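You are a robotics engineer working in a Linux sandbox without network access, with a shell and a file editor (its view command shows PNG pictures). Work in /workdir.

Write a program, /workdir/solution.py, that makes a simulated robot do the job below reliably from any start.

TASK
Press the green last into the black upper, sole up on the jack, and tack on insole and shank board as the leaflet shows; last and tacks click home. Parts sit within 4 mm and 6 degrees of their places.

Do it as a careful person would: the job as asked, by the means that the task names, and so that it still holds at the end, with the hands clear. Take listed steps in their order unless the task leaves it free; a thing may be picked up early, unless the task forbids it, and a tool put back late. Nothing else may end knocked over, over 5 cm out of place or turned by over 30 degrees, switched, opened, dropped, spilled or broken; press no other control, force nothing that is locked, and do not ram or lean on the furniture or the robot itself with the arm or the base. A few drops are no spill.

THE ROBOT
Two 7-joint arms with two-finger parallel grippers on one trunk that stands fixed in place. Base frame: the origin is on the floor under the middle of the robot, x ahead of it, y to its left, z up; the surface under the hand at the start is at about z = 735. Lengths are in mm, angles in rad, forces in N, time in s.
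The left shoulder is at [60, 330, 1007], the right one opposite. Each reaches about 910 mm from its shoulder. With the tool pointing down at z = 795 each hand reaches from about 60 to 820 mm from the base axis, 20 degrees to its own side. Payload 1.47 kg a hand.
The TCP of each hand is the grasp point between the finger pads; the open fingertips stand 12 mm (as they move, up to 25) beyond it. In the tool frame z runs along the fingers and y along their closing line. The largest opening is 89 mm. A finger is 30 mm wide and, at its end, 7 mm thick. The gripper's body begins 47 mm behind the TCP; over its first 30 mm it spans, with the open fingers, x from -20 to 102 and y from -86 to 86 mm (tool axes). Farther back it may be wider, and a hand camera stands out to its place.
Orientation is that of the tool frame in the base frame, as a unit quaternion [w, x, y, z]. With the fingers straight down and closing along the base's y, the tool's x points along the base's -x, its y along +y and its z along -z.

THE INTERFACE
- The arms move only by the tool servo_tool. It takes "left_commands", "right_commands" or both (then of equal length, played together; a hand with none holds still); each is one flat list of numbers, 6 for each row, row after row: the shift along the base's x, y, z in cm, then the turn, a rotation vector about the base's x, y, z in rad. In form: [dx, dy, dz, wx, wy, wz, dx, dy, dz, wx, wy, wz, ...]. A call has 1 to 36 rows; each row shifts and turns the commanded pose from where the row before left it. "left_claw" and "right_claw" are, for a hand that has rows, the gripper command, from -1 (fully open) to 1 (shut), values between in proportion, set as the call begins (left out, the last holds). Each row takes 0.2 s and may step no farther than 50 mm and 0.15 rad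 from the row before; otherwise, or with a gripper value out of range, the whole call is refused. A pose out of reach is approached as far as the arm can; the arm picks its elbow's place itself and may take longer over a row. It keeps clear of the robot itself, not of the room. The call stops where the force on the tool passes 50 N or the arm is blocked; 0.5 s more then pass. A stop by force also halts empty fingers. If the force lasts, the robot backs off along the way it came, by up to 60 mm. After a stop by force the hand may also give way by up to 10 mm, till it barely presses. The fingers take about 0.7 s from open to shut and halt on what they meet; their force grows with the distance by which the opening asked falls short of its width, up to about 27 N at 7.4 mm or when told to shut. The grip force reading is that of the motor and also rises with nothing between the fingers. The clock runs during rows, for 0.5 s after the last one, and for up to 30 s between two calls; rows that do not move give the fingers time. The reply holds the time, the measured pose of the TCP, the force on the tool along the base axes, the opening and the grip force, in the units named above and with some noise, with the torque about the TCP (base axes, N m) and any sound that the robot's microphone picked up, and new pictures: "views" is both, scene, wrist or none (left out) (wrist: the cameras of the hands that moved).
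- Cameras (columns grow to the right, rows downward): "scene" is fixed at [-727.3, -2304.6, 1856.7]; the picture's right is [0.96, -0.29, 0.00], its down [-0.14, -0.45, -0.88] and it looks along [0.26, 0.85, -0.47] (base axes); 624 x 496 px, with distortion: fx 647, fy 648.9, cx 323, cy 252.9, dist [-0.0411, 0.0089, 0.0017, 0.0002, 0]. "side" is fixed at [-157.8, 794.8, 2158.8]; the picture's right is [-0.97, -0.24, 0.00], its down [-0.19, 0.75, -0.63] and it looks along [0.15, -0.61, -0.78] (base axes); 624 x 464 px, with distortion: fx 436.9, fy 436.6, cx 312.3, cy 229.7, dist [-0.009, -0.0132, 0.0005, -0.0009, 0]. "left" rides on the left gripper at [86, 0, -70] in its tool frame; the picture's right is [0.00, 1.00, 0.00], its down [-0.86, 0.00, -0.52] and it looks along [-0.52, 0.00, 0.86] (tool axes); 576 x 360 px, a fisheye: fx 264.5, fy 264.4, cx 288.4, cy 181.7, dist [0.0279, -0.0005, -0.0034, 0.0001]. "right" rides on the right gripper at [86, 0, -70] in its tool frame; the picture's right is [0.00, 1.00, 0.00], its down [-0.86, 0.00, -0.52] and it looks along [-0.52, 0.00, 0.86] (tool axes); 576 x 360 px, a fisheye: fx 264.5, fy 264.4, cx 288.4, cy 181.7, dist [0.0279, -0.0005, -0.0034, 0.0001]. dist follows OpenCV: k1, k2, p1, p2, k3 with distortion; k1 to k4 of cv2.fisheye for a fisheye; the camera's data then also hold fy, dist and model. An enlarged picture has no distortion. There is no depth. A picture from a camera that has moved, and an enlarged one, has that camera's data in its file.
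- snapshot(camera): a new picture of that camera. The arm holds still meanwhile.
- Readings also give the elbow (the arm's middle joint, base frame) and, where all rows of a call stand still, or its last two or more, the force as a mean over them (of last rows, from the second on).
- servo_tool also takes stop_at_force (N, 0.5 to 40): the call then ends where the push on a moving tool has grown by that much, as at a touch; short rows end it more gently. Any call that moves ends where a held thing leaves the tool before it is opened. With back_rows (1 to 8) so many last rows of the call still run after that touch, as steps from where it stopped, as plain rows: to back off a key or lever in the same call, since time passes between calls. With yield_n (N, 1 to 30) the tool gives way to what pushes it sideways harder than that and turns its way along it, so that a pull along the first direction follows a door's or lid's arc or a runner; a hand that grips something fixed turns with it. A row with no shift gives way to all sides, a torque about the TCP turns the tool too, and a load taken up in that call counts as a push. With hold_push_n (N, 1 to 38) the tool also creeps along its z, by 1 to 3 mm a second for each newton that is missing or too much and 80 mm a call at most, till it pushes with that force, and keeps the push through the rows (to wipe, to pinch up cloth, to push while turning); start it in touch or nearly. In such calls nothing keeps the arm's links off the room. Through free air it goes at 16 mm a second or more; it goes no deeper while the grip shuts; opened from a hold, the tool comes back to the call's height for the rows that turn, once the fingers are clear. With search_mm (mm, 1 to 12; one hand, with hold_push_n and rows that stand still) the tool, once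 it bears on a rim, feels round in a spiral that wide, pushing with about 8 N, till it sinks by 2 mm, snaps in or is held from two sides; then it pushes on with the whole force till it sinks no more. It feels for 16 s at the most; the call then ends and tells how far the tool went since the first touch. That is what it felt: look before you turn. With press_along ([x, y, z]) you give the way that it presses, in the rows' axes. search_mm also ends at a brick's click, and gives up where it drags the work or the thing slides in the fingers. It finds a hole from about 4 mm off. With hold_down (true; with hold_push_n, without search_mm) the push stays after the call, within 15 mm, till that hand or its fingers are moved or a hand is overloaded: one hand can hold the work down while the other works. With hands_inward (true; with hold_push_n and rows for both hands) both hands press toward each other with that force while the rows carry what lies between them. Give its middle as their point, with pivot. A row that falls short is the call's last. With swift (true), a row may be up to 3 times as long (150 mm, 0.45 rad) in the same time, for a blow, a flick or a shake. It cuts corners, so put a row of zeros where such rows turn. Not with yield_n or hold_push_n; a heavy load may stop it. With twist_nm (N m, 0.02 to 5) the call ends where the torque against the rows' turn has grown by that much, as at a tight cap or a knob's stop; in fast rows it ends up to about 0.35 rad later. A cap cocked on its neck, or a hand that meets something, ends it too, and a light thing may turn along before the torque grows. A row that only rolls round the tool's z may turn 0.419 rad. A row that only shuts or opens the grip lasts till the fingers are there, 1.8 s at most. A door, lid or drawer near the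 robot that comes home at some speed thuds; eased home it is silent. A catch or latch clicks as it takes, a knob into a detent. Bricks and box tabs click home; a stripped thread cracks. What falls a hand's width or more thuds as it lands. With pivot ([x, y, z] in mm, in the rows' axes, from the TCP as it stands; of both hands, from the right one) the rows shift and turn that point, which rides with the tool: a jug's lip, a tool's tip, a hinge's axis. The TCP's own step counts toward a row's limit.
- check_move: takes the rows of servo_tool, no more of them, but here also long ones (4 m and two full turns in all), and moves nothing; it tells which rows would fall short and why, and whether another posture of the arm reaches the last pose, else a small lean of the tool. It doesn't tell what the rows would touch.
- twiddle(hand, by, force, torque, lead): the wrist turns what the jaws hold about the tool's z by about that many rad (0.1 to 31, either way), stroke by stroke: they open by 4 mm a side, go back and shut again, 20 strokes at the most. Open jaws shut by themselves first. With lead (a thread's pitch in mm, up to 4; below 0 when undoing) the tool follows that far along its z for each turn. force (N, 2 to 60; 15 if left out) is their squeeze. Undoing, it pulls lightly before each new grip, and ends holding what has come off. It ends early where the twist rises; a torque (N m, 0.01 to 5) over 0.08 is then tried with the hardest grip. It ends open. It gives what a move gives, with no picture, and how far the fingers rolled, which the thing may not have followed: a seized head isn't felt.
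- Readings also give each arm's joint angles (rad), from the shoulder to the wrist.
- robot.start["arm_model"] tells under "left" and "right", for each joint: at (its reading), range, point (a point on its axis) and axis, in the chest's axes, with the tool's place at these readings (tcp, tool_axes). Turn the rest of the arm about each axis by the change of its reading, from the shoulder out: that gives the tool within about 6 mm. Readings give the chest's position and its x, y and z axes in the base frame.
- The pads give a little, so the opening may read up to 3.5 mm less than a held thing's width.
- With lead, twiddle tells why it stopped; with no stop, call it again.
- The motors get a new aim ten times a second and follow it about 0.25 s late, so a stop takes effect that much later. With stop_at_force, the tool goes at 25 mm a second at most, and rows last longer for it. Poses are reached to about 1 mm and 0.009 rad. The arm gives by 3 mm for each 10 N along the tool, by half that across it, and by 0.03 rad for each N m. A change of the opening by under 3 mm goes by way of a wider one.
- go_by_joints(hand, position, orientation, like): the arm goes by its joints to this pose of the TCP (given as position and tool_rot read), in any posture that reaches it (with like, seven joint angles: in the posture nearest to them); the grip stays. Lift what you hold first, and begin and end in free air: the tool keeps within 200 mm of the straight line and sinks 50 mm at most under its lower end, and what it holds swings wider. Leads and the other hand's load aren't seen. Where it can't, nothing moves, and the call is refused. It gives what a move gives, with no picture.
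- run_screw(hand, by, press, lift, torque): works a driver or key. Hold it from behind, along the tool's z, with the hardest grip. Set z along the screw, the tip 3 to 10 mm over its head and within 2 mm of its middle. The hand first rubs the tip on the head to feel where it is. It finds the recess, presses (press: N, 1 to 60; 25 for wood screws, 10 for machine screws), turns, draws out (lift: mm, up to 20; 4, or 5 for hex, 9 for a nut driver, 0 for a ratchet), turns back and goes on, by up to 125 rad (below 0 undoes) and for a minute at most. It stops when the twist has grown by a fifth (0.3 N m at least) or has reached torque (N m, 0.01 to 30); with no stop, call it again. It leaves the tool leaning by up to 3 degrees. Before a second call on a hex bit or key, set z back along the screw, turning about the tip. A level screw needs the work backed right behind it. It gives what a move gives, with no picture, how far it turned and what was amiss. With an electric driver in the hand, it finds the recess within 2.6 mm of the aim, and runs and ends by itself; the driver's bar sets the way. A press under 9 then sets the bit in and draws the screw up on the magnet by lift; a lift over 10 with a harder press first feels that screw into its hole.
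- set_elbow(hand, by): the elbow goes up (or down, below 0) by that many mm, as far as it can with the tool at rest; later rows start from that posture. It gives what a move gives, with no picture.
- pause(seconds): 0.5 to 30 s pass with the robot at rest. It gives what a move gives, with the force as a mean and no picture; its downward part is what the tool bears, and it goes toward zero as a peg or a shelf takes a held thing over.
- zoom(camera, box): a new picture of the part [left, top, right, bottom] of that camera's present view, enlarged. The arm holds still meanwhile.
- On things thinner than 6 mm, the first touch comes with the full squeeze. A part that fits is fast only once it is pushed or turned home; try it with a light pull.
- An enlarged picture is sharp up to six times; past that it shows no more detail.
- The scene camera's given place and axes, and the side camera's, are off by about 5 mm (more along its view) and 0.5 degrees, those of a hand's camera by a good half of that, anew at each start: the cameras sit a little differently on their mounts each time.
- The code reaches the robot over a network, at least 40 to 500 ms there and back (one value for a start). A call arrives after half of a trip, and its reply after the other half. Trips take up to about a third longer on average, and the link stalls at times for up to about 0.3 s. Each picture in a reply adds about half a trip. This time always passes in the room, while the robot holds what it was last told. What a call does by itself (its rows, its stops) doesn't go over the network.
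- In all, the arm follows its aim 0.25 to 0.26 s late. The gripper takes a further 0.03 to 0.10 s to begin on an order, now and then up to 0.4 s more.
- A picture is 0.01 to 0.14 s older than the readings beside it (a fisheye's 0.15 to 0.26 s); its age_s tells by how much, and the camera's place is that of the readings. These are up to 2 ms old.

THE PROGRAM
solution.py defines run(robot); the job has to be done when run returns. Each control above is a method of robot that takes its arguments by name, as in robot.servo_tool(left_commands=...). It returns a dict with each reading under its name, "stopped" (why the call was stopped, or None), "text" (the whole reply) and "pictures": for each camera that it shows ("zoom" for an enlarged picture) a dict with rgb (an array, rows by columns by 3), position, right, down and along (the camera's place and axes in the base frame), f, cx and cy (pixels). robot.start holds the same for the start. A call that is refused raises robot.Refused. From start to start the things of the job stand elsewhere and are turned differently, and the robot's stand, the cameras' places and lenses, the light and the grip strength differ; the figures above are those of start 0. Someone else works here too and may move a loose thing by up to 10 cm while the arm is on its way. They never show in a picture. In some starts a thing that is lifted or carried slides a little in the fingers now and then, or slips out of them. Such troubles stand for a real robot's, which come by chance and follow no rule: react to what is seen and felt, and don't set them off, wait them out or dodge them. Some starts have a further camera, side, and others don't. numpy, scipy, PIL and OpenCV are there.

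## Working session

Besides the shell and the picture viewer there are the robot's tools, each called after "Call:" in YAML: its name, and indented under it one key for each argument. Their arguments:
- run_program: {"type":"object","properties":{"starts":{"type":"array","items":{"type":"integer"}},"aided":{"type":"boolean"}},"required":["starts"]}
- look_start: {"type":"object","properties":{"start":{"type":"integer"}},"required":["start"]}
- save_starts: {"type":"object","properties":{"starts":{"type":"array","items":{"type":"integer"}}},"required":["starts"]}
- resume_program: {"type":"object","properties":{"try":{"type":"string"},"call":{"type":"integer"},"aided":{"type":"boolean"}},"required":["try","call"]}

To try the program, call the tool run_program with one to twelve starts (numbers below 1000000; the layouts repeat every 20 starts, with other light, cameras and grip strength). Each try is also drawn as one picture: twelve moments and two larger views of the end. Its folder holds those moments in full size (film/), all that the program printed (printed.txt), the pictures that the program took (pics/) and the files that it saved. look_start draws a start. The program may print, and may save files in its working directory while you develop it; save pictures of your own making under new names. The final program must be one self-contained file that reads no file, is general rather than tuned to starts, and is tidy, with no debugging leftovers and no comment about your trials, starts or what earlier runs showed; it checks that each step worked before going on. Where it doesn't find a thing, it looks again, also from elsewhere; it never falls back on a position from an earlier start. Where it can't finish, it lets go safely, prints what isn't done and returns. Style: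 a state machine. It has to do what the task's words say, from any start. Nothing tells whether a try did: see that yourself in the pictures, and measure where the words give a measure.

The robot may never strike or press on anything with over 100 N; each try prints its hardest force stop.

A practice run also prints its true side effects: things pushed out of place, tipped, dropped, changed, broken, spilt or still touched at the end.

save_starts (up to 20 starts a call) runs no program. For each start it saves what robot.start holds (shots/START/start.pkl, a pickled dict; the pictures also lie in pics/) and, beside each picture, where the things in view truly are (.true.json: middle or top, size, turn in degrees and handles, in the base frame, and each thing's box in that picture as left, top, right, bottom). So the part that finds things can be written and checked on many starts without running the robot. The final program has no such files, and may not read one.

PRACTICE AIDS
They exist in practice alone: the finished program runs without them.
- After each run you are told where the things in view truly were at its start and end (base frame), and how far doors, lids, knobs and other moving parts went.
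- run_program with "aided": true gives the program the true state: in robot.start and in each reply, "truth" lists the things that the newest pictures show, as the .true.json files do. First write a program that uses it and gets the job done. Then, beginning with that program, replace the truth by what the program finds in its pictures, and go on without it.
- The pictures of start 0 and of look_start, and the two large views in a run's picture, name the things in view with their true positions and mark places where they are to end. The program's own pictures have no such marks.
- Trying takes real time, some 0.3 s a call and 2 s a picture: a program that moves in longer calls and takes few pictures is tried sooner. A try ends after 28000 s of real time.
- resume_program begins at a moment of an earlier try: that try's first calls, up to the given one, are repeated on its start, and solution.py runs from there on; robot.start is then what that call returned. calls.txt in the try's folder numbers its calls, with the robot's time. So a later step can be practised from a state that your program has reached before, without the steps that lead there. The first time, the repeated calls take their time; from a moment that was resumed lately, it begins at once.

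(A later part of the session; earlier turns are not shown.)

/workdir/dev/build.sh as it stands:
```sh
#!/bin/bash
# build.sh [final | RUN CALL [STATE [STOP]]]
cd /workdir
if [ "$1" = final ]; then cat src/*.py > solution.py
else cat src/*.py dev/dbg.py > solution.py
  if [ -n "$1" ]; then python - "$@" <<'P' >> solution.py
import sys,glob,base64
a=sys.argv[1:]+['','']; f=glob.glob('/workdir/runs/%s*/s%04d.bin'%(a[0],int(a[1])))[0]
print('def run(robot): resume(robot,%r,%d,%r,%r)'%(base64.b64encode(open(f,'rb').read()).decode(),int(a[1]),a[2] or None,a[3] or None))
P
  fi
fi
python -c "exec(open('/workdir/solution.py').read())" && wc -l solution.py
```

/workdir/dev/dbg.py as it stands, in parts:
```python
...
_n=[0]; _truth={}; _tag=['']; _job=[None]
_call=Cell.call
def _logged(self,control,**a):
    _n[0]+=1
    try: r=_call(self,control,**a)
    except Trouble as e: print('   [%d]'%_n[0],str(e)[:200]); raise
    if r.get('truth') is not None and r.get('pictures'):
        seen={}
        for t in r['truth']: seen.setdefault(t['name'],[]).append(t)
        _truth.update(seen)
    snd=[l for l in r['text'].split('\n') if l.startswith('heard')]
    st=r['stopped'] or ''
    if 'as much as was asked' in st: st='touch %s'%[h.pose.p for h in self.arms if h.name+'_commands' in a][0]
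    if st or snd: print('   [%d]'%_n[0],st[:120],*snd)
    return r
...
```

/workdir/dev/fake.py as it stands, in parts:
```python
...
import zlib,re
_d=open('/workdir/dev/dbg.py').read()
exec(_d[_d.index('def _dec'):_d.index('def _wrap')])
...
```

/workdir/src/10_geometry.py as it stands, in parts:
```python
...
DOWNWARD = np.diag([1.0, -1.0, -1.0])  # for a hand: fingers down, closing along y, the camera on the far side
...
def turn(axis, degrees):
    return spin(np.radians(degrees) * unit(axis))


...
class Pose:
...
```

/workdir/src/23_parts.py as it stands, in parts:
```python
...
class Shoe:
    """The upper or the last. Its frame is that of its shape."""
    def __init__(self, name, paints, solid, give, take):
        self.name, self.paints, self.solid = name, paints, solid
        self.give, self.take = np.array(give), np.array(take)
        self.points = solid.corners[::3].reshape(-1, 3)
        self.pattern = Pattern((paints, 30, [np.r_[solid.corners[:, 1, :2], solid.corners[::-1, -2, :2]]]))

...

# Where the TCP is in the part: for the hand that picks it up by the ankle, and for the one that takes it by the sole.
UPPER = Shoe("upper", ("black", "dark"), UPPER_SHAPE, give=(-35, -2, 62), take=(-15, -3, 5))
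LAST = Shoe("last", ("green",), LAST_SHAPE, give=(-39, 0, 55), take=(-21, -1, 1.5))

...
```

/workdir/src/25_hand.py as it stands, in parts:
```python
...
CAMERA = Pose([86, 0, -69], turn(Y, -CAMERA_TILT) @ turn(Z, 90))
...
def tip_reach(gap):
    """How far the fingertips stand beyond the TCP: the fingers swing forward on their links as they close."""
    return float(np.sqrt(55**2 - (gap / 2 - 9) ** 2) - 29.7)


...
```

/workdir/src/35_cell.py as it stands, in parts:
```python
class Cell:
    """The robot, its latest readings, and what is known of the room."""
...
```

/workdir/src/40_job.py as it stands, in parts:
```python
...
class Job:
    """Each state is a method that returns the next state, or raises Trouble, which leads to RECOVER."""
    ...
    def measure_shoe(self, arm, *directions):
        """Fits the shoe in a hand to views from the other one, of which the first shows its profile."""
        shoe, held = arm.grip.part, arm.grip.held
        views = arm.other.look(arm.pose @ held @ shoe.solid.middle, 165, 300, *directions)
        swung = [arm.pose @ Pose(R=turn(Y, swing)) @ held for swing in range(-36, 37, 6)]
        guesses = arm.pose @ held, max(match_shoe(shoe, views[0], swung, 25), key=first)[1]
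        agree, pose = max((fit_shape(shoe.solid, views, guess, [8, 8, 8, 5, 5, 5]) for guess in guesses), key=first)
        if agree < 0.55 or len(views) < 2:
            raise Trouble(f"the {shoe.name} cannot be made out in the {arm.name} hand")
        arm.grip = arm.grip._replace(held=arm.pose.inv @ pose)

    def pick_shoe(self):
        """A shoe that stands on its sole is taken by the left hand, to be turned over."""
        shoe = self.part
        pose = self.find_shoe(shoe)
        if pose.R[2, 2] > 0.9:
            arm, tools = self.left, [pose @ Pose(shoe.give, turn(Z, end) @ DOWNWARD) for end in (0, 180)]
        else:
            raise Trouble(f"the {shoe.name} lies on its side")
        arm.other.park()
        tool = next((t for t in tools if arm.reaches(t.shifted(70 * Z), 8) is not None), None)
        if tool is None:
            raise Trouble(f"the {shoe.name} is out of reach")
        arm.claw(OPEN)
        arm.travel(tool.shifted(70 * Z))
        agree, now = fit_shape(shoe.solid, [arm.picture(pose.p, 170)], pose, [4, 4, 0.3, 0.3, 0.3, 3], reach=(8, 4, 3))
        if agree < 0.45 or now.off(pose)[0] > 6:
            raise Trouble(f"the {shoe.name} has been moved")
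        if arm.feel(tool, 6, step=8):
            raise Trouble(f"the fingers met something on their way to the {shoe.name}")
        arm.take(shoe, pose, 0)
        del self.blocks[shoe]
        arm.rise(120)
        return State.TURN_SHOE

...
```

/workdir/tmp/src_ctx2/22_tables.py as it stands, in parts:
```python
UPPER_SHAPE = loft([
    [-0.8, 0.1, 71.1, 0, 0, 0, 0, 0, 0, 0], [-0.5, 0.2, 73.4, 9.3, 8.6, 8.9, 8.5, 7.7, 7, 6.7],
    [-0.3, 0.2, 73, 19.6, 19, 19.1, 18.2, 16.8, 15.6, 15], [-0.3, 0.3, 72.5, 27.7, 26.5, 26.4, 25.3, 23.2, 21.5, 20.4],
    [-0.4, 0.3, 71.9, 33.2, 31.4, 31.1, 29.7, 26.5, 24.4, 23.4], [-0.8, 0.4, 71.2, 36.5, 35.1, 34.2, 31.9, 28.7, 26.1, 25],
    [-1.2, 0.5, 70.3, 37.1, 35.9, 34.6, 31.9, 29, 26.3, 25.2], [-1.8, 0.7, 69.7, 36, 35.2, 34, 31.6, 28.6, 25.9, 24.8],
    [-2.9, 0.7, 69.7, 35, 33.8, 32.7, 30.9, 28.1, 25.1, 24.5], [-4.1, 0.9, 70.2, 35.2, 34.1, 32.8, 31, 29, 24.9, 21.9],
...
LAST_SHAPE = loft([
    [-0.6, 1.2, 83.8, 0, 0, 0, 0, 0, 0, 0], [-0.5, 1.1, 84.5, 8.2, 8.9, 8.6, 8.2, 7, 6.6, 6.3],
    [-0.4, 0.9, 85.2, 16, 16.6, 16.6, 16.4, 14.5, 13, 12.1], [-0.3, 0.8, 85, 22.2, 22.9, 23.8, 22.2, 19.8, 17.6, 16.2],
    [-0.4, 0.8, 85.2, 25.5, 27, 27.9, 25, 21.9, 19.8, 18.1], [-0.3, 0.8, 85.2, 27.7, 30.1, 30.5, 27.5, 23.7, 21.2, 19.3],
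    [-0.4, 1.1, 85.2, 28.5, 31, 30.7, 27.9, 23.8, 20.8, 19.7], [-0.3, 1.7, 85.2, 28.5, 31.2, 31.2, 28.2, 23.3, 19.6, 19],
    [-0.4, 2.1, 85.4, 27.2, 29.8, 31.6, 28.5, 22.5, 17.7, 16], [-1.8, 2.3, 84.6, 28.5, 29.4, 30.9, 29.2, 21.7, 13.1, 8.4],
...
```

```bash
cd /workdir && python - <<'P'
import re
def sub(f,a,b,n=1):
    s=open(f).read(); assert s.count(a)>=1,(f,a); open(f,'w').write(s.replace(a,b) if n==0 else s.replace(a,b,n))
open('dev/ed.py','w').write('''def sub(f,a,b,n=1):
    import glob
    f=glob.glob('/workdir/src/%s*'%f)[0] if '/' not in f else f
    s=open(f).read(); assert s.count(a)==n,(f,a,s.count(a)); open(f,'w').write(s.replace(a,b))
''')
sub('src/23_parts.py','self.give, self.take = np.array(give), np.array(take)','self.give, self.take = give, np.array(take)')
sub('src/23_parts.py','''# Where the TCP is in the part: for the hand that picks it up by the ankle, and for the one that takes it by the sole.
UPPER = Shoe("upper", ("black", "dark"), UPPER_SHAPE, give=(-35, -2, 62), take=(-15, -3, 5))
LAST = Shoe("last", ("green",), LAST_SHAPE, give=(-39, 0, 55), take=(-21, -1, 1.5))''','''# Where the tool is in the part: for the hand that picks it up by the ankle, and for the one that takes it by the sole.
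# On the heavy last the fingers lean, so that their lower corners pinch it over its centre of mass.
UPPER = Shoe("upper", ("black", "dark"), UPPER_SHAPE, give=Pose([-35, -2, 62]), take=(-15, -3, 5))
LAST = Shoe("last", ("green",), LAST_SHAPE, give=Pose([-30, 0, 61], turn(Y, -12)), take=(-21, -1, 1.5))''')
sub('src/40_job.py','pose @ Pose(shoe.give, turn(Z, end) @ DOWNWARD)','pose @ shoe.give @ Pose(R=turn(Z, end) @ DOWNWARD)')
sub('src/40_job.py','range(-36, 37, 6)','range(-48, 49, 6)')
sub('dev/dbg.py',"    try: r=_call(self,control,**a)\n","    t0=_tm.time(); s0=self.reply['time_s']\n    try: r=_call(self,control,**a); _w=_wall.setdefault(control,[0,0,0]); _w[0]+=1; _w[1]+=_tm.time()-t0; _w[2]+=r['time_s']-s0\n")
sub('dev/dbg.py',"_call=Cell.call\n","_call=Cell.call; _wall={}; _t0=_tm.time()\n")
s=open('dev/dbg.py').read()
s+='''_run=Job.run
def _timed(self):
    try: _run(self)
    finally: open('timing.txt','w').write('start %s wall %.0f cpu %.0f %s'%(_tm.strftime('%H:%M:%S',_tm.gmtime(_t0)),_tm.time()-_t0,_tm.process_time(),{k:np.round(v).tolist() for k,v in _wall.items()}))
Job.run=_timed
'''
open('dev/dbg.py','w').write(s)
P
cat > tmp/t.py <<'P'
exec(open('/workdir/dev/base.py').read())
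T=LAST.give@Pose(R=DOWNWARD); r=tip_reach(56)
print(T@[15,0,r],T@[-15,0,r], T@CAMERA.p)
P
python tmp/t.py
```

```text
[-10.77   0.    42.68] [-40.12   0.    36.45] [ 39.77   0.   146.37]
```

```bash
cd /workdir && sed -i 's/Pose(\[-30, 0, 61\], turn(Y, -12))/Pose([-31, 0, 61], turn(Y, 12))/' src/23_parts.py && python tmp/t.py && dev/build.sh
```

```text
[-20.88   0.    36.45] [-50.23   0.    42.68] [ 67.47   0.   110.61]
1968 solution.py
```

Call:
run_program:
  starts: [1,5,3]
  aided: true

```text
start 1: the program crashed; ended at 11 s after 5 calls; force stops 0; side effects: none; picture: runs/022_start1/film.png
truly, at the start (base frame, mm): moulded upper middle [517.0, 186.0, 773.0], turned -1.0 degrees; punched insole middle [533.0, -76.0, 750.0], turned 0.0 degrees; shank board middle [479.0, -166.0, 750.0], turned 0.0 degrees; tack-holed last middle [523.0, 304.0, 777.0], turned 0.0 degrees; insole tack middle [478.0, -221.0, 741.0], turned 97.0 degrees; insole tack middle [536.0, -217.0, 741.0], turned 73.0 degrees; insole tack middle [664.0, -244.0, 741.0], turned 124.0 degrees; steel shank strip middle [460.0, -338.0, 750.0], turned 0.0 degrees; tack block middle [530.0, -250.0, 746.0], turned -90.0 degrees; insole rest middle [534.0, -110.0, 742.0], turned -90.0 degrees; chestnut lift middle [420.0, -425.0, 752.0], turned 0.0 degrees; cork filler middle [585.0, -338.0, 751.0], turned 0.0 degrees
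truly, at the end (base frame, mm): moulded upper middle [517.0, 186.0, 773.0], turned -1.0 degrees; punched insole middle [533.0, -76.0, 750.0], turned 0.0 degrees; shank board middle [479.0, -166.0, 750.0], turned 0.0 degrees; tack-holed last middle [523.0, 304.0, 777.0], turned 0.0 degrees; insole tack middle [478.0, -221.0, 741.0], turned 97.0 degrees; insole tack middle [536.0, -217.0, 741.0], turned 73.0 degrees; insole tack middle [664.0, -244.0, 741.0], turned 124.0 degrees; chestnut lift middle [420.0, -425.0, 752.0], turned 0.0 degrees; steel shank strip middle [460.0, -338.0, 750.0], turned 0.0 degrees; ribbed heel tip middle [498.0, -425.0, 753.0], turned -90.0 degrees; soling parts board middle [535.0, -440.0, 742.0], turned -90.0 degrees; tan lift middle [574.0, -425.0, 752.0], turned 0.0 degrees; tack block middle [530.0, -250.0, 746.0], turned -90.0 degrees; cork filler middle [585.0, -338.0, 751.0], turned 0.0 degrees; left-foot leather outsole middle [535.0, -530.0, 751.0], turned 0.0 degrees; dark lift middle [652.0, -425.0, 752.0], turned 0.0 degrees
0 t0 SURVEY clearing of the jack
e 1354, in survey
    for rough in self.leads(JACK, BENCH, 0.45):
                 ~~~~~~~~~~^^^^^^^^^^^^^^^^^^^
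  File "solution.py", line 1333, in leads
    self.look_round()
    ~~~~~~~~~~~~~~~^^
  File "solution.py", line 1320, in look_round
    views.append(arm.picture(target, 400))
                 ~~~~~~~~~~~^^^^^^^^^^^^^
  File "solution.py", line 1885, in _saved
    v=_pic(self,*a,**k); v.n=_n[0]; v.tag=_tag[0]; v.arm=self.name
  File "solution.py", line 1147, in picture
    reply = self.cell.call("zoom", camera=self.name, box=[u - half, v - half, u + half, v + half])
  File "solution.py", line 1871, in _logged
    try: r=_call(self,control,**a); _w=_wall.setdefault(control,[0,0,0]); _w[0]+=1; _w[1]+=_tm.time()-t0; _w[2]+=r['time_s']-s0
                                                                                                                 ~^^^^^^^^^^
KeyError: 'time_s'

Traceback (most recent call last):
  File "solution.py", line 1860, in run
    Job(robot).run()
    ~~~~~~~~~~~~~~^^
  File "solution.py", line 1966, in _timed
    try: _run(self)
         ~~~~^^^^^^
  File "solution.py", line 1281, in run
    state = getattr(self, state.name.lower())()
  File "solution.py", line 1942, in g
    try: return f(self)
                ~^^^^^^
  File "solution.py", line 1354, in survey
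    for rough in self.leads(JACK, BENCH, 0.45):
                 ~~~~~~~~~~^^^^^^^^^^^^^^^^^^^
  File "solution.py", line 1333, in leads
    self.look_round()
    ~~~~~~~~~~~~~~~^^
  File "solution.py", line 1320, in look_round
    views.append(arm.picture(target, 400))
                 ~~~~~~~~~~~^^^^^^^^^^^^^
  File "solution.py", line 1885, in _saved
    v=_pic(self,*a,**k); v.n=_n[0]; v.tag=_tag[0]; v.arm=self.name
  File "solution.py", line 1147, in picture
    reply = self.cell.call("zoom", camera=self.name, box=[u - half, v - half, u + half, v + half])
  File "solution.py", line 1871, in _logged
    try: r=_call(self,control,**a); _w=_wall.setdefault(control,[0,0,0]); _w[0]+=1; _w[1]+=_tm.time()-t0; _w[2]+=r['time_s']-s0
                                                                                                                 ~^^^^^^^^^^
KeyError: 'time_s'

start 5: the program crashed; ended at 12 s after 5 calls; force stops 0; side effects: none; picture: runs/022_start5/film.png
truly, at the start (base frame, mm): moulded upper middle [498.0, 289.0, 773.0], turned 4.0 degrees; punched insole middle [500.0, 20.0, 750.0], turned 0.0 degrees; shank board middle [445.0, -70.0, 750.0], turned 0.0 degrees; tack-holed last middle [451.0, 416.0, 777.0], turned -2.0 degrees; insole tack middle [331.0, 73.0, 741.0], turned -45.0 degrees; insole tack middle [460.0, -149.0, 757.0], turned 92.0 degrees; insole tack middle [557.0, 91.0, 745.0], turned -40.0 degrees; tack block middle [460.0, -149.0, 746.0], turned -88.0 degrees; steel shank strip middle [410.0, -238.0, 750.0], turned 0.0 degrees; insole rest middle [500.0, -15.0, 742.0], turned -90.0 degrees; cork filler middle [535.0, -238.0, 751.0], turned 0.0 degrees; chestnut lift middle [370.0, -325.0, 752.0],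 turned 0.0 degrees; ribbed heel tip middle [448.0, -325.0, 753.0], turned -90.0 degrees; tan lift middle [524.0, -325.0, 752.0], turned 0.0 degrees; lasting leaflet middle [797.0, 163.0, 868.0], turned -96.0 degrees; soling parts board middle [485.0, -340.0, 742.0], turned -90.0 degrees
truly, at the end (base frame, mm): moulded upper middle [498.0, 289.0, 773.0], turned 4.0 degrees; punched insole middle [500.0, 20.0, 750.0], turned 0.0 degrees; shank board middle [445.0, -70.0, 750.0], turned 0.0 degrees; tack-holed last middle [451.0, 416.0, 777.0], turned -2.0 degrees; insole tack middle [331.0, 73.0, 741.0], turned -45.0 degrees; insole tack middle [460.0, -149.0, 757.0], turned 92.0 degrees; insole tack middle [557.0, 91.0, 745.0], turned -40.0 degrees; chestnut lift middle [370.0, -325.0, 752.0], turned 0.0 degrees; ribbed heel tip middle [448.0, -325.0, 753.0], turned -90.0 degrees; left-foot leather outsole middle [485.0, -430.0, 751.0], turned 0.0 degrees; steel shank strip middle [410.0, -238.0, 750.0], turned 0.0 degrees; soling parts board middle [485.0, -340.0, 742.0], turned -90.0 degrees; tan lift middle [524.0, -325.0, 752.0], turned 0.0 degrees; cork filler middle [535.0, -238.0, 751.0], turned 0.0 degrees; dark lift middle [602.0, -325.0, 752.0], turned 0.0 degrees; tack block middle [460.0, -149.0, 746.0], turned -88.0 degrees
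0 t0 SURVEY clearing of the jack
e 1354, in survey
    for rough in self.leads(JACK, BENCH, 0.45):
                 ~~~~~~~~~~^^^^^^^^^^^^^^^^^^^
  File "solution.py", line 1333, in leads
    self.look_round()
    ~~~~~~~~~~~~~~~^^
  File "solution.py", line 1320, in look_round
    views.append(arm.picture(target, 400))
                 ~~~~~~~~~~~^^^^^^^^^^^^^
  File "solution.py", line 1885, in _saved
    v=_pic(self,*a,**k); v.n=_n[0]; v.tag=_tag[0]; v.arm=self.name
  File "solution.py", line 1147, in picture
    reply = self.cell.call("zoom", camera=self.name, box=[u - half, v - half, u + half, v + half])
  File "solution.py", line 1871, in _logged
    try: r=_call(self,control,**a); _w=_wall.setdefault(control,[0,0,0]); _w[0]+=1; _w[1]+=_tm.time()-t0; _w[2]+=r['time_s']-s0
                                                                                                                 ~^^^^^^^^^^
KeyError: 'time_s'

Traceback (most recent call last):
  File "solution.py", line 1860, in run
    Job(robot).run()
    ~~~~~~~~~~~~~~^^
  File "solution.py", line 1966, in _timed
    try: _run(self)
         ~~~~^^^^^^
  File "solution.py", line 1281, in run
    state = getattr(self, state.name.lower())()
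  File "solution.py", line 1942, in g
    try: return f(self)
                ~^^^^^^
  File "solution.py", line 1354, in survey
    for rough in self.leads(JACK, BENCH, 0.45):
                 ~~~~~~~~~~^^^^^^^^^^^^^^^^^^^
  File "solution.py", line 1333, in leads
    self.look_round()
    ~~~~~~~~~~~~~~~^^
  File "solution.py", line 1320, in look_round
    views.append(arm.picture(target, 400))
                 ~~~~~~~~~~~^^^^^^^^^^^^^
  File "solution.py", line 1885, in _saved
    v=_pic(self,*a,**k); v.n=_n[0]; v.tag=_tag[0]; v.arm=self.name
  File "solution.py", line 1147, in picture
    reply = self.cell.call("zoom", camera=self.name, box=[u - half, v - half, u + half, v + half])
  File "solution.py", line 1871, in _logged
    try: r=_call(self,control,**a); _w=_wall.setdefault(control,[0,0,0]); _w[0]+=1; _w[1]+=_tm.time()-t0; _w[2]+=r['time_s']-s0
                                                                                                                 ~^^^^^^^^^^
KeyError: 'time_s'

start 3: the program crashed; ended at 11 s after 5 calls; force stops 0; side effects: none; picture: runs/022_start3/film.png
truly, at the start (base frame, mm): moulded upper middle [555.0, 139.0, 773.0], turned -1.0 degrees; punched insole middle [508.0, -123.0, 750.0], turned 2.0 degrees; shank board middle [456.0, -215.0, 750.0], turned 2.0 degrees; tack-holed last middle [547.0, 260.0, 777.0], turned -1.0 degrees; insole tack middle [423.0, -282.0, 741.0], turned 35.0 degrees; insole tack middle [613.0, -308.0, 741.0], turned 162.0 degrees; insole tack middle [657.0, -289.0, 741.0], turned 63.0 degrees; steel shank strip middle [460.0, -388.0, 750.0], turned 0.0 degrees; tack block middle [530.0, -300.0, 746.0], turned -90.0 degrees; chestnut lift middle [420.0, -475.0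, 752.0], turned 0.0 degrees; insole rest middle [509.0, -158.0, 742.0], turned -88.0 degrees; cork filler middle [585.0, -388.0, 751.0], turned 0.0 degrees; ribbed heel tip middle [498.0, -475.0, 753.0], turned -90.0 degrees; tan lift middle [574.0, -475.0, 752.0], turned 0.0 degrees; soling parts board middle [535.0, -490.0, 742.0], turned -90.0 degrees
truly, at the end (base frame, mm): moulded upper middle [555.0, 139.0, 773.0], turned -1.0 degrees; punched insole middle [508.0, -123.0, 750.0], turned 2.0 degrees; shank board middle [456.0, -215.0, 750.0], turned 2.0 degrees; tack-holed last middle [547.0, 260.0, 777.0], turned -1.0 degrees; insole tack middle [423.0, -282.0, 741.0], turned 35.0 degrees; insole tack middle [613.0, -308.0, 741.0], turned 162.0 degrees; insole tack middle [657.0, -289.0, 741.0], turned 63.0 degrees; steel shank strip middle [460.0, -388.0, 750.0], turned 0.0 degrees; chestnut lift middle [420.0, -475.0, 752.0], turned 0.0 degrees; ribbed heel tip middle [498.0, -475.0, 753.0], turned -90.0 degrees; tack block middle [530.0, -300.0, 746.0], turned -90.0 degrees; cork filler middle [585.0, -388.0, 751.0], turned 0.0 degrees; soling parts board middle [535.0, -490.0, 742.0], turned -90.0 degrees; tan lift middle [574.0, -475.0, 752.0], turned 0.0 degrees; left-foot leather outsole middle [535.0, -579.0, 751.0], turned 0.0 degrees; insole rest middle [509.0, -158.0, 742.0], turned -88.0 degrees
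0 t0 SURVEY clearing of the jack
e 1354, in survey
    for rough in self.leads(JACK, BENCH, 0.45):
                 ~~~~~~~~~~^^^^^^^^^^^^^^^^^^^
  File "solution.py", line 1333, in leads
    self.look_round()
    ~~~~~~~~~~~~~~~^^
  File "solution.py", line 1320, in look_round
    views.append(arm.picture(target, 400))
                 ~~~~~~~~~~~^^^^^^^^^^^^^
  File "solution.py", line 1885, in _saved
    v=_pic(self,*a,**k); v.n=_n[0]; v.tag=_tag[0]; v.arm=self.name
  File "solution.py", line 1147, in picture
    reply = self.cell.call("zoom", camera=self.name, box=[u - half, v - half, u + half, v + half])
  File "solution.py", line 1871, in _logged
    try: r=_call(self,control,**a); _w=_wall.setdefault(control,[0,0,0]); _w[0]+=1; _w[1]+=_tm.time()-t0; _w[2]+=r['time_s']-s0
                                                                                                                 ~^^^^^^^^^^
KeyError: 'time_s'

Traceback (most recent call last):
  File "solution.py", line 1860, in run
    Job(robot).run()
    ~~~~~~~~~~~~~~^^
  File "solution.py", line 1966, in _timed
    try: _run(self)
         ~~~~^^^^^^
  File "solution.py", line 1281, in run
    state = getattr(self, state.name.lower())()
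  File "solution.py", line 1942, in g
    try: return f(self)
                ~^^^^^^
  File "solution.py", line 1354, in survey
    for rough in self.leads(JACK, BENCH, 0.45):
                 ~~~~~~~~~~^^^^^^^^^^^^^^^^^^^
  File "solution.py", line 1333, in leads
    self.look_round()
    ~~~~~~~~~~~~~~~^^
  File "solution.py", line 1320, in look_round
    views.append(arm.picture(target, 400))
                 ~~~~~~~~~~~^^^^^^^^^^^^^
  File "solution.py", line 1885, in _saved
    v=_pic(self,*a,**k); v.n=_n[0]; v.tag=_tag[0]; v.arm=self.name
  File "solution.py", line 1147, in picture
    reply = self.cell.call("zoom", camera=self.name, box=[u - half, v - half, u + half, v + half])
  File "solution.py", line 1871, in _logged
    try: r=_call(self,control,**a); _w=_wall.setdefault(control,[0,0,0]); _w[0]+=1; _w[1]+=_tm.time()-t0; _w[2]+=r['time_s']-s0
                                                                                                                 ~^^^^^^^^^^
KeyError: 'time_s'
```

```bash
cd /workdir; for d in runs/022*; do echo $d; cat $d/timing.txt; echo; done
```

```text
runs/022_start1
start 20:36:06 wall 10 cpu 1 {'go_by_joints': [3.0, 7.0, 9.0], 'pause': [1.0, 1.0, 1.0], 'zoom': [1.0, 2.0, 0.0]}
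runs/022_start3
start 20:36:06 wall 10 cpu 1 {'go_by_joints': [3.0, 7.0, 9.0], 'pause': [1.0, 1.0, 1.0], 'zoom': [1.0, 2.0, 0.0]}
runs/022_start5
start 20:36:05 wall 10 cpu 1 {'go_by_joints': [3.0, 6.0, 10.0], 'pause': [1.0, 1.0, 1.0], 'zoom': [1.0, 2.0, 0.0]}
```

```bash
cd /workdir && python - <<'P'
exec(open('dev/ed.py').read())
sub('dev/dbg.py',"_w[2]+=r['time_s']-s0","_w[2]+=self.reply['time_s']-s0")
s=open('dev/dbg.py').read()
s=s.replace("print(","_log(")
s=s.replace("_n=[0];","""import builtins as _b
def _log(*a):
    with open('log.txt','a') as f: _b.print(*a,file=f)
def print(*a):
    _log('>>',*a)
    if not str(a[0]).startswith('done:'): _b.print('[%d]'%_n[0],*a)
_n=[0];""")
open('dev/dbg.py','w').write(s)
P
dev/build.sh
```

```text
1974 solution.py
```

Call:
run_program:
  starts: [1,5,3,0,2,9]
  aided: true

```text
start 1: the program ran to its end; ended at 870 s after 424 calls; force stops 0; side effects: none; picture: runs/023_start1/film.png
truly, at the start (base frame, mm): moulded upper middle [517.0, 186.0, 773.0], turned -1.0 degrees; punched insole middle [533.0, -76.0, 750.0], turned 0.0 degrees; shank board middle [479.0, -166.0, 750.0], turned 0.0 degrees; tack-holed last middle [523.0, 304.0, 777.0], turned 0.0 degrees; insole tack middle [478.0, -221.0, 741.0], turned 97.0 degrees; insole tack middle [536.0, -217.0, 741.0], turned 73.0 degrees; insole tack middle [664.0, -244.0, 741.0], turned 124.0 degrees; steel shank strip middle [460.0, -338.0, 750.0], turned 0.0 degrees; tack block middle [530.0, -250.0, 746.0], turned -90.0 degrees; insole rest middle [534.0, -110.0, 742.0], turned -90.0 degrees; chestnut lift middle [420.0, -425.0, 752.0], turned 0.0 degrees; cork filler middle [585.0, -338.0, 751.0], turned 0.0 degrees
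truly, at the end (base frame, mm): moulded upper middle [517.0, 186.0, 773.0], turned -1.0 degrees; punched insole middle [533.0, -76.0, 750.0], turned 0.0 degrees; shank board middle [479.0, -166.0, 750.0], turned 0.0 degrees; tack-holed last middle [523.0, 304.0, 777.0], turned 0.0 degrees; insole tack middle [478.0, -221.0, 741.0], turned 97.0 degrees; insole tack middle [536.0, -217.0, 741.0], turned 73.0 degrees; insole tack middle [664.0, -244.0, 741.0], turned 124.0 degrees; chestnut lift middle [420.0, -425.0, 752.0], turned 0.0 degrees; steel shank strip middle [460.0, -338.0, 750.0], turned 0.0 degrees; ribbed heel tip middle [498.0, -425.0, 753.0], turned -90.0 degrees; soling parts board middle [535.0, -440.0, 742.0], turned -90.0 degrees; tan lift middle [574.0, -425.0, 752.0], turned 0.0 degrees; tack block middle [530.0, -250.0, 746.0], turned -90.0 degrees; cork filler middle [585.0, -338.0, 751.0], turned 0.0 degrees; left-foot leather outsole middle [535.0, -530.0, 751.0], turned 0.0 degrees; dark lift middle [652.0, -425.0, 752.0], turned 0.0 degrees
[63] CALIBRATE: the left arm was stopped on its way (None)
[99] CALIBRATE: the left arm was stopped on its way (None)
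[135] CALIBRATE: the left arm was stopped on its way (None)
[171] CALIBRATE: the left arm was stopped on its way (None)
[207] CALIBRATE: the left arm was stopped on its way (None)
[243] CALIBRATE: the left arm was stopped on its way (None)
[279] CALIBRATE: the left arm was stopped on its way (None)
[315] CALIBRATE: the left arm was stopped on its way (None)
[351] CALIBRATE: the left arm was stopped on its way (None)
[387] CALIBRATE: the left arm was stopped on its way (None)
[423] CALIBRATE: the left arm was stopped on its way (None)
[423] not done: clearing of the jack, upper, last, insole, shank board, waist tack, heel tack, toe tack

start 5: the program ran to its end; ended at 723 s after 358 calls; force stops 0; side effects: none; picture: runs/023_start5/film.png
truly, at the start (base frame, mm): moulded upper middle [498.0, 289.0, 773.0], turned 4.0 degrees; punched insole middle [500.0, 20.0, 750.0], turned 0.0 degrees; shank board middle [445.0, -70.0, 750.0], turned 0.0 degrees; tack-holed last middle [451.0, 416.0, 777.0], turned -2.0 degrees; insole tack middle [331.0, 73.0, 741.0], turned -45.0 degrees; insole tack middle [460.0, -149.0, 757.0], turned 92.0 degrees; insole tack middle [557.0, 91.0, 745.0], turned -40.0 degrees; tack block middle [460.0, -149.0, 746.0], turned -88.0 degrees; steel shank strip middle [410.0, -238.0, 750.0], turned 0.0 degrees; insole rest middle [500.0, -15.0, 742.0], turned -90.0 degrees; cork filler middle [535.0, -238.0, 751.0], turned 0.0 degrees; chestnut lift middle [370.0, -325.0, 752.0], turned 0.0 degrees; ribbed heel tip middle [448.0, -325.0, 753.0], turned -90.0 degrees; tan lift middle [524.0, -325.0, 752.0], turned 0.0 degrees; lasting leaflet middle [797.0, 163.0, 868.0], turned -96.0 degrees; soling parts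 board middle [485.0, -340.0, 742.0], turned -90.0 degrees
truly, at the end (base frame, mm): moulded upper middle [498.0, 289.0, 773.0], turned 4.0 degrees; punched insole middle [500.0, 20.0, 750.0], turned 0.0 degrees; shank board middle [445.0, -70.0, 750.0], turned 0.0 degrees; tack-holed last middle [451.0, 416.0, 777.0], turned -2.0 degrees; insole tack middle [331.0, 73.0, 741.0], turned -45.0 degrees; insole tack middle [460.0, -149.0, 757.0], turned 92.0 degrees; insole tack middle [557.0, 91.0, 745.0], turned -40.0 degrees; chestnut lift middle [370.0, -325.0, 752.0], turned 0.0 degrees; ribbed heel tip middle [448.0, -325.0, 753.0], turned -90.0 degrees; left-foot leather outsole middle [485.0, -430.0, 751.0], turned 0.0 degrees; steel shank strip middle [410.0, -238.0, 750.0], turned 0.0 degrees; soling parts board middle [485.0, -340.0, 742.0], turned -90.0 degrees; tan lift middle [524.0, -325.0, 752.0], turned 0.0 degrees; cork filler middle [535.0, -238.0, 751.0], turned 0.0 degrees; dark lift middle [602.0, -325.0, 752.0], turned 0.0 degrees; tack block middle [460.0, -149.0, 746.0], turned -88.0 degrees
[77] SWEEP_TACK: the fingers cannot get at the tack
[105] SWEEP_TACK: the fingers cannot get at the tack
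[133] SWEEP_TACK: the fingers cannot get at the tack
[161] SWEEP_TACK: the fingers cannot get at the tack
[189] SWEEP_TACK: the fingers cannot get at the tack
[217] SWEEP_TACK: the fingers cannot get at the tack
[245] SWEEP_TACK: the fingers cannot get at the tack
[273] SWEEP_TACK: the fingers cannot get at the tack
[301] SWEEP_TACK: the fingers cannot get at the tack
[329] SWEEP_TACK: the fingers cannot get at the tack
[357] SWEEP_TACK: the fingers cannot get at the tack
[357] not done: clearing of the jack, upper, last, insole, shank board, waist tack, heel tack, toe tack

start 3: the program ran to its end; ended at 975 s after 474 calls; force stops 0; side effects: none; picture: runs/023_start3/film.png
truly, at the start (base frame, mm): moulded upper middle [555.0, 139.0, 773.0], turned -1.0 degrees; punched insole middle [508.0, -123.0, 750.0], turned 2.0 degrees; shank board middle [456.0, -215.0, 750.0], turned 2.0 degrees; tack-holed last middle [547.0, 260.0, 777.0], turned -1.0 degrees; insole tack middle [423.0, -282.0, 741.0], turned 35.0 degrees; insole tack middle [613.0, -308.0, 741.0], turned 162.0 degrees; insole tack middle [657.0, -289.0, 741.0], turned 63.0 degrees; steel shank strip middle [460.0, -388.0, 750.0], turned 0.0 degrees; tack block middle [530.0, -300.0, 746.0], turned -90.0 degrees; chestnut lift middle [420.0, -475.0, 752.0], turned 0.0 degrees; insole rest middle [509.0, -158.0, 742.0], turned -88.0 degrees; cork filler middle [585.0, -388.0, 751.0], turned 0.0 degrees; ribbed heel tip middle [498.0, -475.0, 753.0], turned -90.0 degrees; tan lift middle [574.0, -475.0, 752.0], turned 0.0 degrees; soling parts board middle [535.0, -490.0, 742.0], turned -90.0 degrees
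truly, at the end (base frame, mm): moulded upper middle [559.0, 6.0, 820.0], turned 1.0 degrees; punched insole middle [508.0, -123.0, 750.0], turned 2.0 degrees; shank board middle [456.0, -215.0, 750.0], turned 2.0 degrees; tack-holed last middle [559.0, 6.0, 817.0], turned 0.0 degrees; insole tack middle [423.0, -282.0, 741.0], turned 35.0 degrees; insole tack middle [613.0, -308.0, 741.0], turned 162.0 degrees; insole tack middle [657.0, -289.0, 741.0], turned 63.0 degrees; steel shank strip middle [460.0, -388.0, 750.0], turned 0.0 degrees; chestnut lift middle [420.0, -475.0, 752.0], turned 0.0 degrees; ribbed heel tip middle [498.0, -475.0, 753.0], turned -90.0 degrees; tack block middle [530.0, -300.0, 746.0], turned -90.0 degrees; cork filler middle [585.0, -388.0, 751.0], turned 0.0 degrees; soling parts board middle [535.0, -490.0, 742.0], turned -90.0 degrees; tan lift middle [574.0, -475.0, 752.0], turned 0.0 degrees; left-foot leather outsole middle [535.0, -579.0, 751.0], turned 0.0 degrees; insole rest middle [509.0, -158.0, 742.0], turned -88.0 degrees
[169] PRESS_LAST: the right arm did not get where it should (None)
[202] PICK_SHOE: the last is not where it was seen
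[225] PICK_SHOE: the last is not where it was seen
[257] PICK_SHOE: the last is not where it was seen
[290] PICK_SHOE: the last is not where it was seen
[313] PICK_SHOE: the last is not where it was seen
[346] PICK_SHOE: the last is not where it was seen
[379] PICK_SHOE: the last is not where it was seen
[402] PICK_SHOE: the last is not where it was seen
[442] PICK_SHOE: the last is not where it was seen
[473] PICK_SHOE: the last is not where it was seen
[473] not done: last, insole, shank board, waist tack, heel tack, toe tack

start 0: the program ran to its end; ended at 730 s after 369 calls; force stops 0; side effects: none; picture: runs/023_start0/film.png
truly, at the start (base frame, mm): moulded upper middle [683.0, 230.0, 773.0], turned 2.0 degrees; punched insole middle [619.0, -32.0, 750.0], turned -1.0 degrees; shank board middle [563.0, -120.0, 750.0], turned -1.0 degrees; tack-holed last middle [660.0, 357.0, 777.0], turned 0.0 degrees; insole tack middle [499.0, 73.0, 741.0], turned 143.0 degrees; insole tack middle [505.0, -193.0, 741.0], turned -67.0 degrees; insole tack middle [748.0, -184.0, 741.0], turned 106.0 degrees; steel shank strip middle [560.0, -288.0, 750.0], turned 0.0 degrees; chestnut lift middle [520.0, -375.0, 752.0], turned 0.0 degrees; tack block middle [630.0, -200.0, 746.0], turned -90.0 degrees; insole rest middle [618.0, -66.0, 742.0], turned -91.0 degrees; ribbed heel tip middle [598.0, -375.0, 753.0], turned -90.0 degrees; cork filler middle [685.0, -288.0, 751.0], turned 0.0 degrees; soling parts board middle [635.0, -390.0, 742.0], turned -90.0 degrees; tan lift middle [674.0, -375.0, 752.0], turned 0.0 degrees; left-foot leather outsole middle [635.0, -479.0, 751.0], turned 0.0 degrees
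truly, at the end (base frame, mm): moulded upper middle [683.0, 230.0, 773.0], turned 2.0 degrees; punched insole middle [619.0, -32.0, 750.0], turned -1.0 degrees; shank board middle [563.0, -120.0, 750.0], turned -1.0 degrees; tack-holed last middle [660.0, 357.0, 777.0], turned 0.0 degrees; insole tack middle [499.0, 73.0, 741.0], turned 143.0 degrees; insole tack middle [505.0, -193.0, 741.0], turned -67.0 degrees; insole tack middle [748.0, -184.0, 741.0], turned 106.0 degrees; chestnut lift middle [520.0, -375.0, 752.0], turned 0.0 degrees; steel shank strip middle [560.0, -288.0, 750.0], turned 0.0 degrees; ribbed heel tip middle [598.0, -375.0, 753.0], turned -90.0 degrees; soling parts board middle [635.0, -390.0, 742.0], turned -90.0 degrees; left-foot leather outsole middle [635.0, -479.0, 751.0], turned 0.0 degrees; tan lift middle [674.0, -375.0, 752.0], turned 0.0 degrees
[78] SWEEP_TACK: the fingers cannot get at the tack
[107] SWEEP_TACK: the fingers cannot get at the tack
[136] SWEEP_TACK: the fingers cannot get at the tack
[165] SWEEP_TACK: the fingers cannot get at the tack
[194] SWEEP_TACK: the fingers cannot get at the tack
[223] SWEEP_TACK: the fingers cannot get at the tack
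[252] SWEEP_TACK: the fingers cannot get at the tack
[281] SWEEP_TACK: the fingers cannot get at the tack
[310] SWEEP_TACK: the fingers cannot get at the tack
[339] SWEEP_TACK: the fingers cannot get at the tack
[368] SWEEP_TACK: the fingers cannot get at the tack
[368] not done: clearing of the jack, upper, last, insole, shank board, waist tack, heel tack, toe tack

start 2: the program ran to its end; ended at 1101 s after 647 calls; force stops 0; side effects: none; picture: runs/023_start2/film.png
truly, at the start (base frame, mm): moulded upper middle [373.0, 288.0, 773.0], turned 1.0 degrees; punched insole middle [400.0, 20.0, 750.0], turned 0.0 degrees; shank board middle [345.0, -70.0, 750.0], turned 0.0 degrees; tack-holed last middle [454.0, 409.0, 777.0], turned 2.0 degrees; insole tack middle [282.0, -153.0, 741.0], turned 97.0 degrees; insole tack middle [369.0, -120.0, 741.0], turned 126.0 degrees; insole tack middle [530.0, -155.0, 741.0], turned 175.0 degrees; tack block middle [380.0, -150.0, 746.0], turned -90.0 degrees; cork filler middle [435.0, -238.0, 751.0], turned 0.0 degrees; steel shank strip middle [310.0, -238.0, 750.0], turned 0.0 degrees; insole rest middle [400.0, -15.0, 742.0], turned -90.0 degrees; tan lift middle [424.0, -325.0, 752.0], turned 0.0 degrees; dark lift middle [502.0, -325.0, 752.0], turned 0.0 degrees; ribbed heel tip middle [348.0, -325.0, 753.0], turned -90.0 degrees; soling parts board middle [385.0, -340.0, 742.0], turned -90.0 degrees; chestnut lift middle [270.0, -325.0, 752.0], turned 0.0 degrees
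truly, at the end (base frame, mm): moulded upper middle [410.0, 156.0, 821.0], turned 1.0 degrees; punched insole middle [411.0, 155.0, 861.0], turned 0.0 degrees; shank board middle [361.0, 156.0, 864.0], turned 0.0 degrees; tack-holed last middle [410.0, 156.0, 817.0], turned 0.0 degrees; insole tack middle [282.0, -153.0, 741.0], turned 97.0 degrees; insole tack middle [369.0, -120.0, 741.0], turned 126.0 degrees; insole tack middle [411.0, 156.0, 866.0], turned -174.0 degrees; ribbed heel tip middle [348.0, -325.0, 753.0], turned -90.0 degrees; left-foot leather outsole middle [385.0, -430.0, 751.0], turned 0.0 degrees; tan lift middle [424.0, -325.0, 752.0], turned 0.0 degrees; chestnut lift middle [270.0, -325.0, 752.0], turned 0.0 degrees; soling parts board middle [385.0, -340.0, 742.0], turned -90.0 degrees; steel shank strip middle [310.0, -238.0, 750.0], turned 0.0 degrees; dark lift middle [502.0, -325.0, 752.0], turned 0.0 degrees; cork filler middle [435.0, -238.0, 751.0], turned 0.0 degrees; star nut middle [575.0, -445.0, 744.0], turned 90.0 degrees
[304] DRIVE_TACK: servo_tool was refused: row 1 steps farther than a row can; nothing moved
[366] SWEEP_TACK: the fingers cannot get at the tack
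[394] SWEEP_TACK: the fingers cannot get at the tack
[422] SWEEP_TACK: the fingers cannot get at the tack
[450] SWEEP_TACK: the fingers cannot get at the tack
[478] SWEEP_TACK: the fingers cannot get at the tack
[506] SWEEP_TACK: the fingers cannot get at the tack
[534] SWEEP_TACK: the fingers cannot get at the tack
[562] SWEEP_TACK: the fingers cannot get at the tack
[590] SWEEP_TACK: the fingers cannot get at the tack
[618] SWEEP_TACK: the fingers cannot get at the tack
[646] SWEEP_TACK: the fingers cannot get at the tack
[646] not done: heel tack, toe tack

start 9: the program ran to its end; ended at 1202 s after 700 calls; force stops 0; side effects: none; picture: runs/023_start9/film.png
truly, at the start (base frame, mm): moulded upper middle [419.0, 286.0, 773.0], turned 5.0 degrees; punched insole middle [444.0, 27.0, 750.0], turned 1.0 degrees; shank board middle [390.0, -63.0, 750.0], turned 1.0 degrees; tack-holed last middle [439.0, 411.0, 777.0], turned -2.0 degrees; insole tack middle [341.0, -136.0, 741.0], turned 151.0 degrees; insole tack middle [412.0, -158.0, 757.0], turned 86.0 degrees; insole tack middle [612.0, -143.0, 741.0], turned -141.0 degrees; tack block middle [412.0, -158.0, 746.0], turned -94.0 degrees; cork filler middle [485.0, -238.0, 751.0], turned 0.0 degrees; steel shank strip middle [360.0, -238.0, 750.0], turned 0.0 degrees; insole rest middle [445.0, -7.0, 742.0], turned -89.0 degrees; tan lift middle [474.0, -325.0, 752.0], turned 0.0 degrees; ribbed heel tip middle [398.0, -325.0, 753.0], turned -90.0 degrees; dark lift middle [552.0, -325.0, 752.0], turned 0.0 degrees; soling parts board middle [435.0, -340.0, 742.0], turned -90.0 degrees; chestnut lift middle [320.0, -325.0, 752.0], turned 0.0 degrees
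truly, at the end (base frame, mm): moulded upper middle [460.0, 155.0, 820.0], turned 0.0 degrees; punched insole middle [461.0, 154.0, 861.0], turned -1.0 degrees; shank board middle [412.0, 155.0, 864.0], turned -1.0 degrees; tack-holed last middle [460.0, 154.0, 817.0], turned -1.0 degrees; insole tack middle [341.0, -136.0, 741.0], turned 151.0 degrees; insole tack middle [366.0, 156.0, 866.0], turned 61.0 degrees; insole tack middle [461.0, 155.0, 866.0], turned -155.0 degrees; ribbed heel tip middle [398.0, -325.0, 753.0], turned -90.0 degrees; chestnut lift middle [320.0, -325.0, 752.0], turned 0.0 degrees; left-foot leather outsole middle [435.0, -430.0, 751.0], turned 0.0 degrees; soling parts board middle [435.0, -340.0, 742.0], turned -90.0 degrees; tan lift middle [474.0, -325.0, 752.0], turned 0.0 degrees; steel shank strip middle [360.0, -238.0, 750.0], turned 0.0 degrees; cork filler middle [485.0, -238.0, 751.0], turned 0.0 degrees; dark lift middle [552.0, -325.0, 752.0], turned 0.0 degrees; tack block middle [412.0, -158.0, 746.0], turned -94.0 degrees
[136] TURN_SHOE: the left arm did not get where it should (stopped in row 9 (left hand): the held thing left the tool; the commanded pose is now the measured one)
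[419] SWEEP_TACK: the fingers cannot get at the tack
[447] SWEEP_TACK: the fingers cannot get at the tack
[475] SWEEP_TACK: the fingers cannot get at the tack
[503] SWEEP_TACK: the fingers cannot get at the tack
[531] SWEEP_TACK: the fingers cannot get at the tack
[559] SWEEP_TACK: the fingers cannot get at the tack
[587] SWEEP_TACK: the fingers cannot get at the tack
[615] SWEEP_TACK: the fingers cannot get at the tack
[643] SWEEP_TACK: the fingers cannot get at the tack
[671] SWEEP_TACK: the fingers cannot get at the tack
[699] SWEEP_TACK: the fingers cannot get at the tack
[699] not done: toe tack
```

```bash
cd /workdir; for d in runs/023*; do echo $d; cat $d/timing.txt; echo; done
```

```text
runs/023_start0
start 20:37:34 wall 1046 cpu 153 {'go_by_joints': [152.0, 434.0, 600.0], 'pause': [103.0, 114.0, 129.0], 'zoom': [114.0, 247.0, 0.0]}
runs/023_start1
start 20:37:30 wall 1197 cpu 173 {'go_by_joints': [155.0, 429.0, 598.0], 'pause': [118.0, 136.0, 151.0], 'zoom': [118.0, 246.0, 0.0], 'servo_tool': [22.0, 93.0, 121.0]}
runs/023_start2
start 20:37:06 wall 1785 cpu 188 {'go_by_joints': [202.0, 629.0, 678.0], 'pause': [146.0, 187.0, 169.0], 'zoom': [170.0, 369.0, 0.0], 'servo_tool': [126.0, 282.0, 254.0]}
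runs/023_start3
start 20:37:05 wall 1469 cpu 207 {'go_by_joints': [176.0, 541.0, 655.0], 'pause': [123.0, 155.0, 151.0], 'zoom': [123.0, 264.0, 0.0], 'servo_tool': [51.0, 172.0, 169.0]}
runs/023_start5
start 20:37:03 wall 1016 cpu 128 {'go_by_joints': [141.0, 411.0, 575.0], 'pause': [103.0, 127.0, 148.0], 'zoom': [114.0, 255.0, 0.0]}
runs/023_start9
start 20:37:07 wall 1971 cpu 249 {'go_by_joints': [216.0, 741.0, 799.0], 'pause': [160.0, 184.0, 170.0], 'zoom': [189.0, 378.0, 0.0], 'servo_tool': [134.0, 281.0, 233.0]}
```

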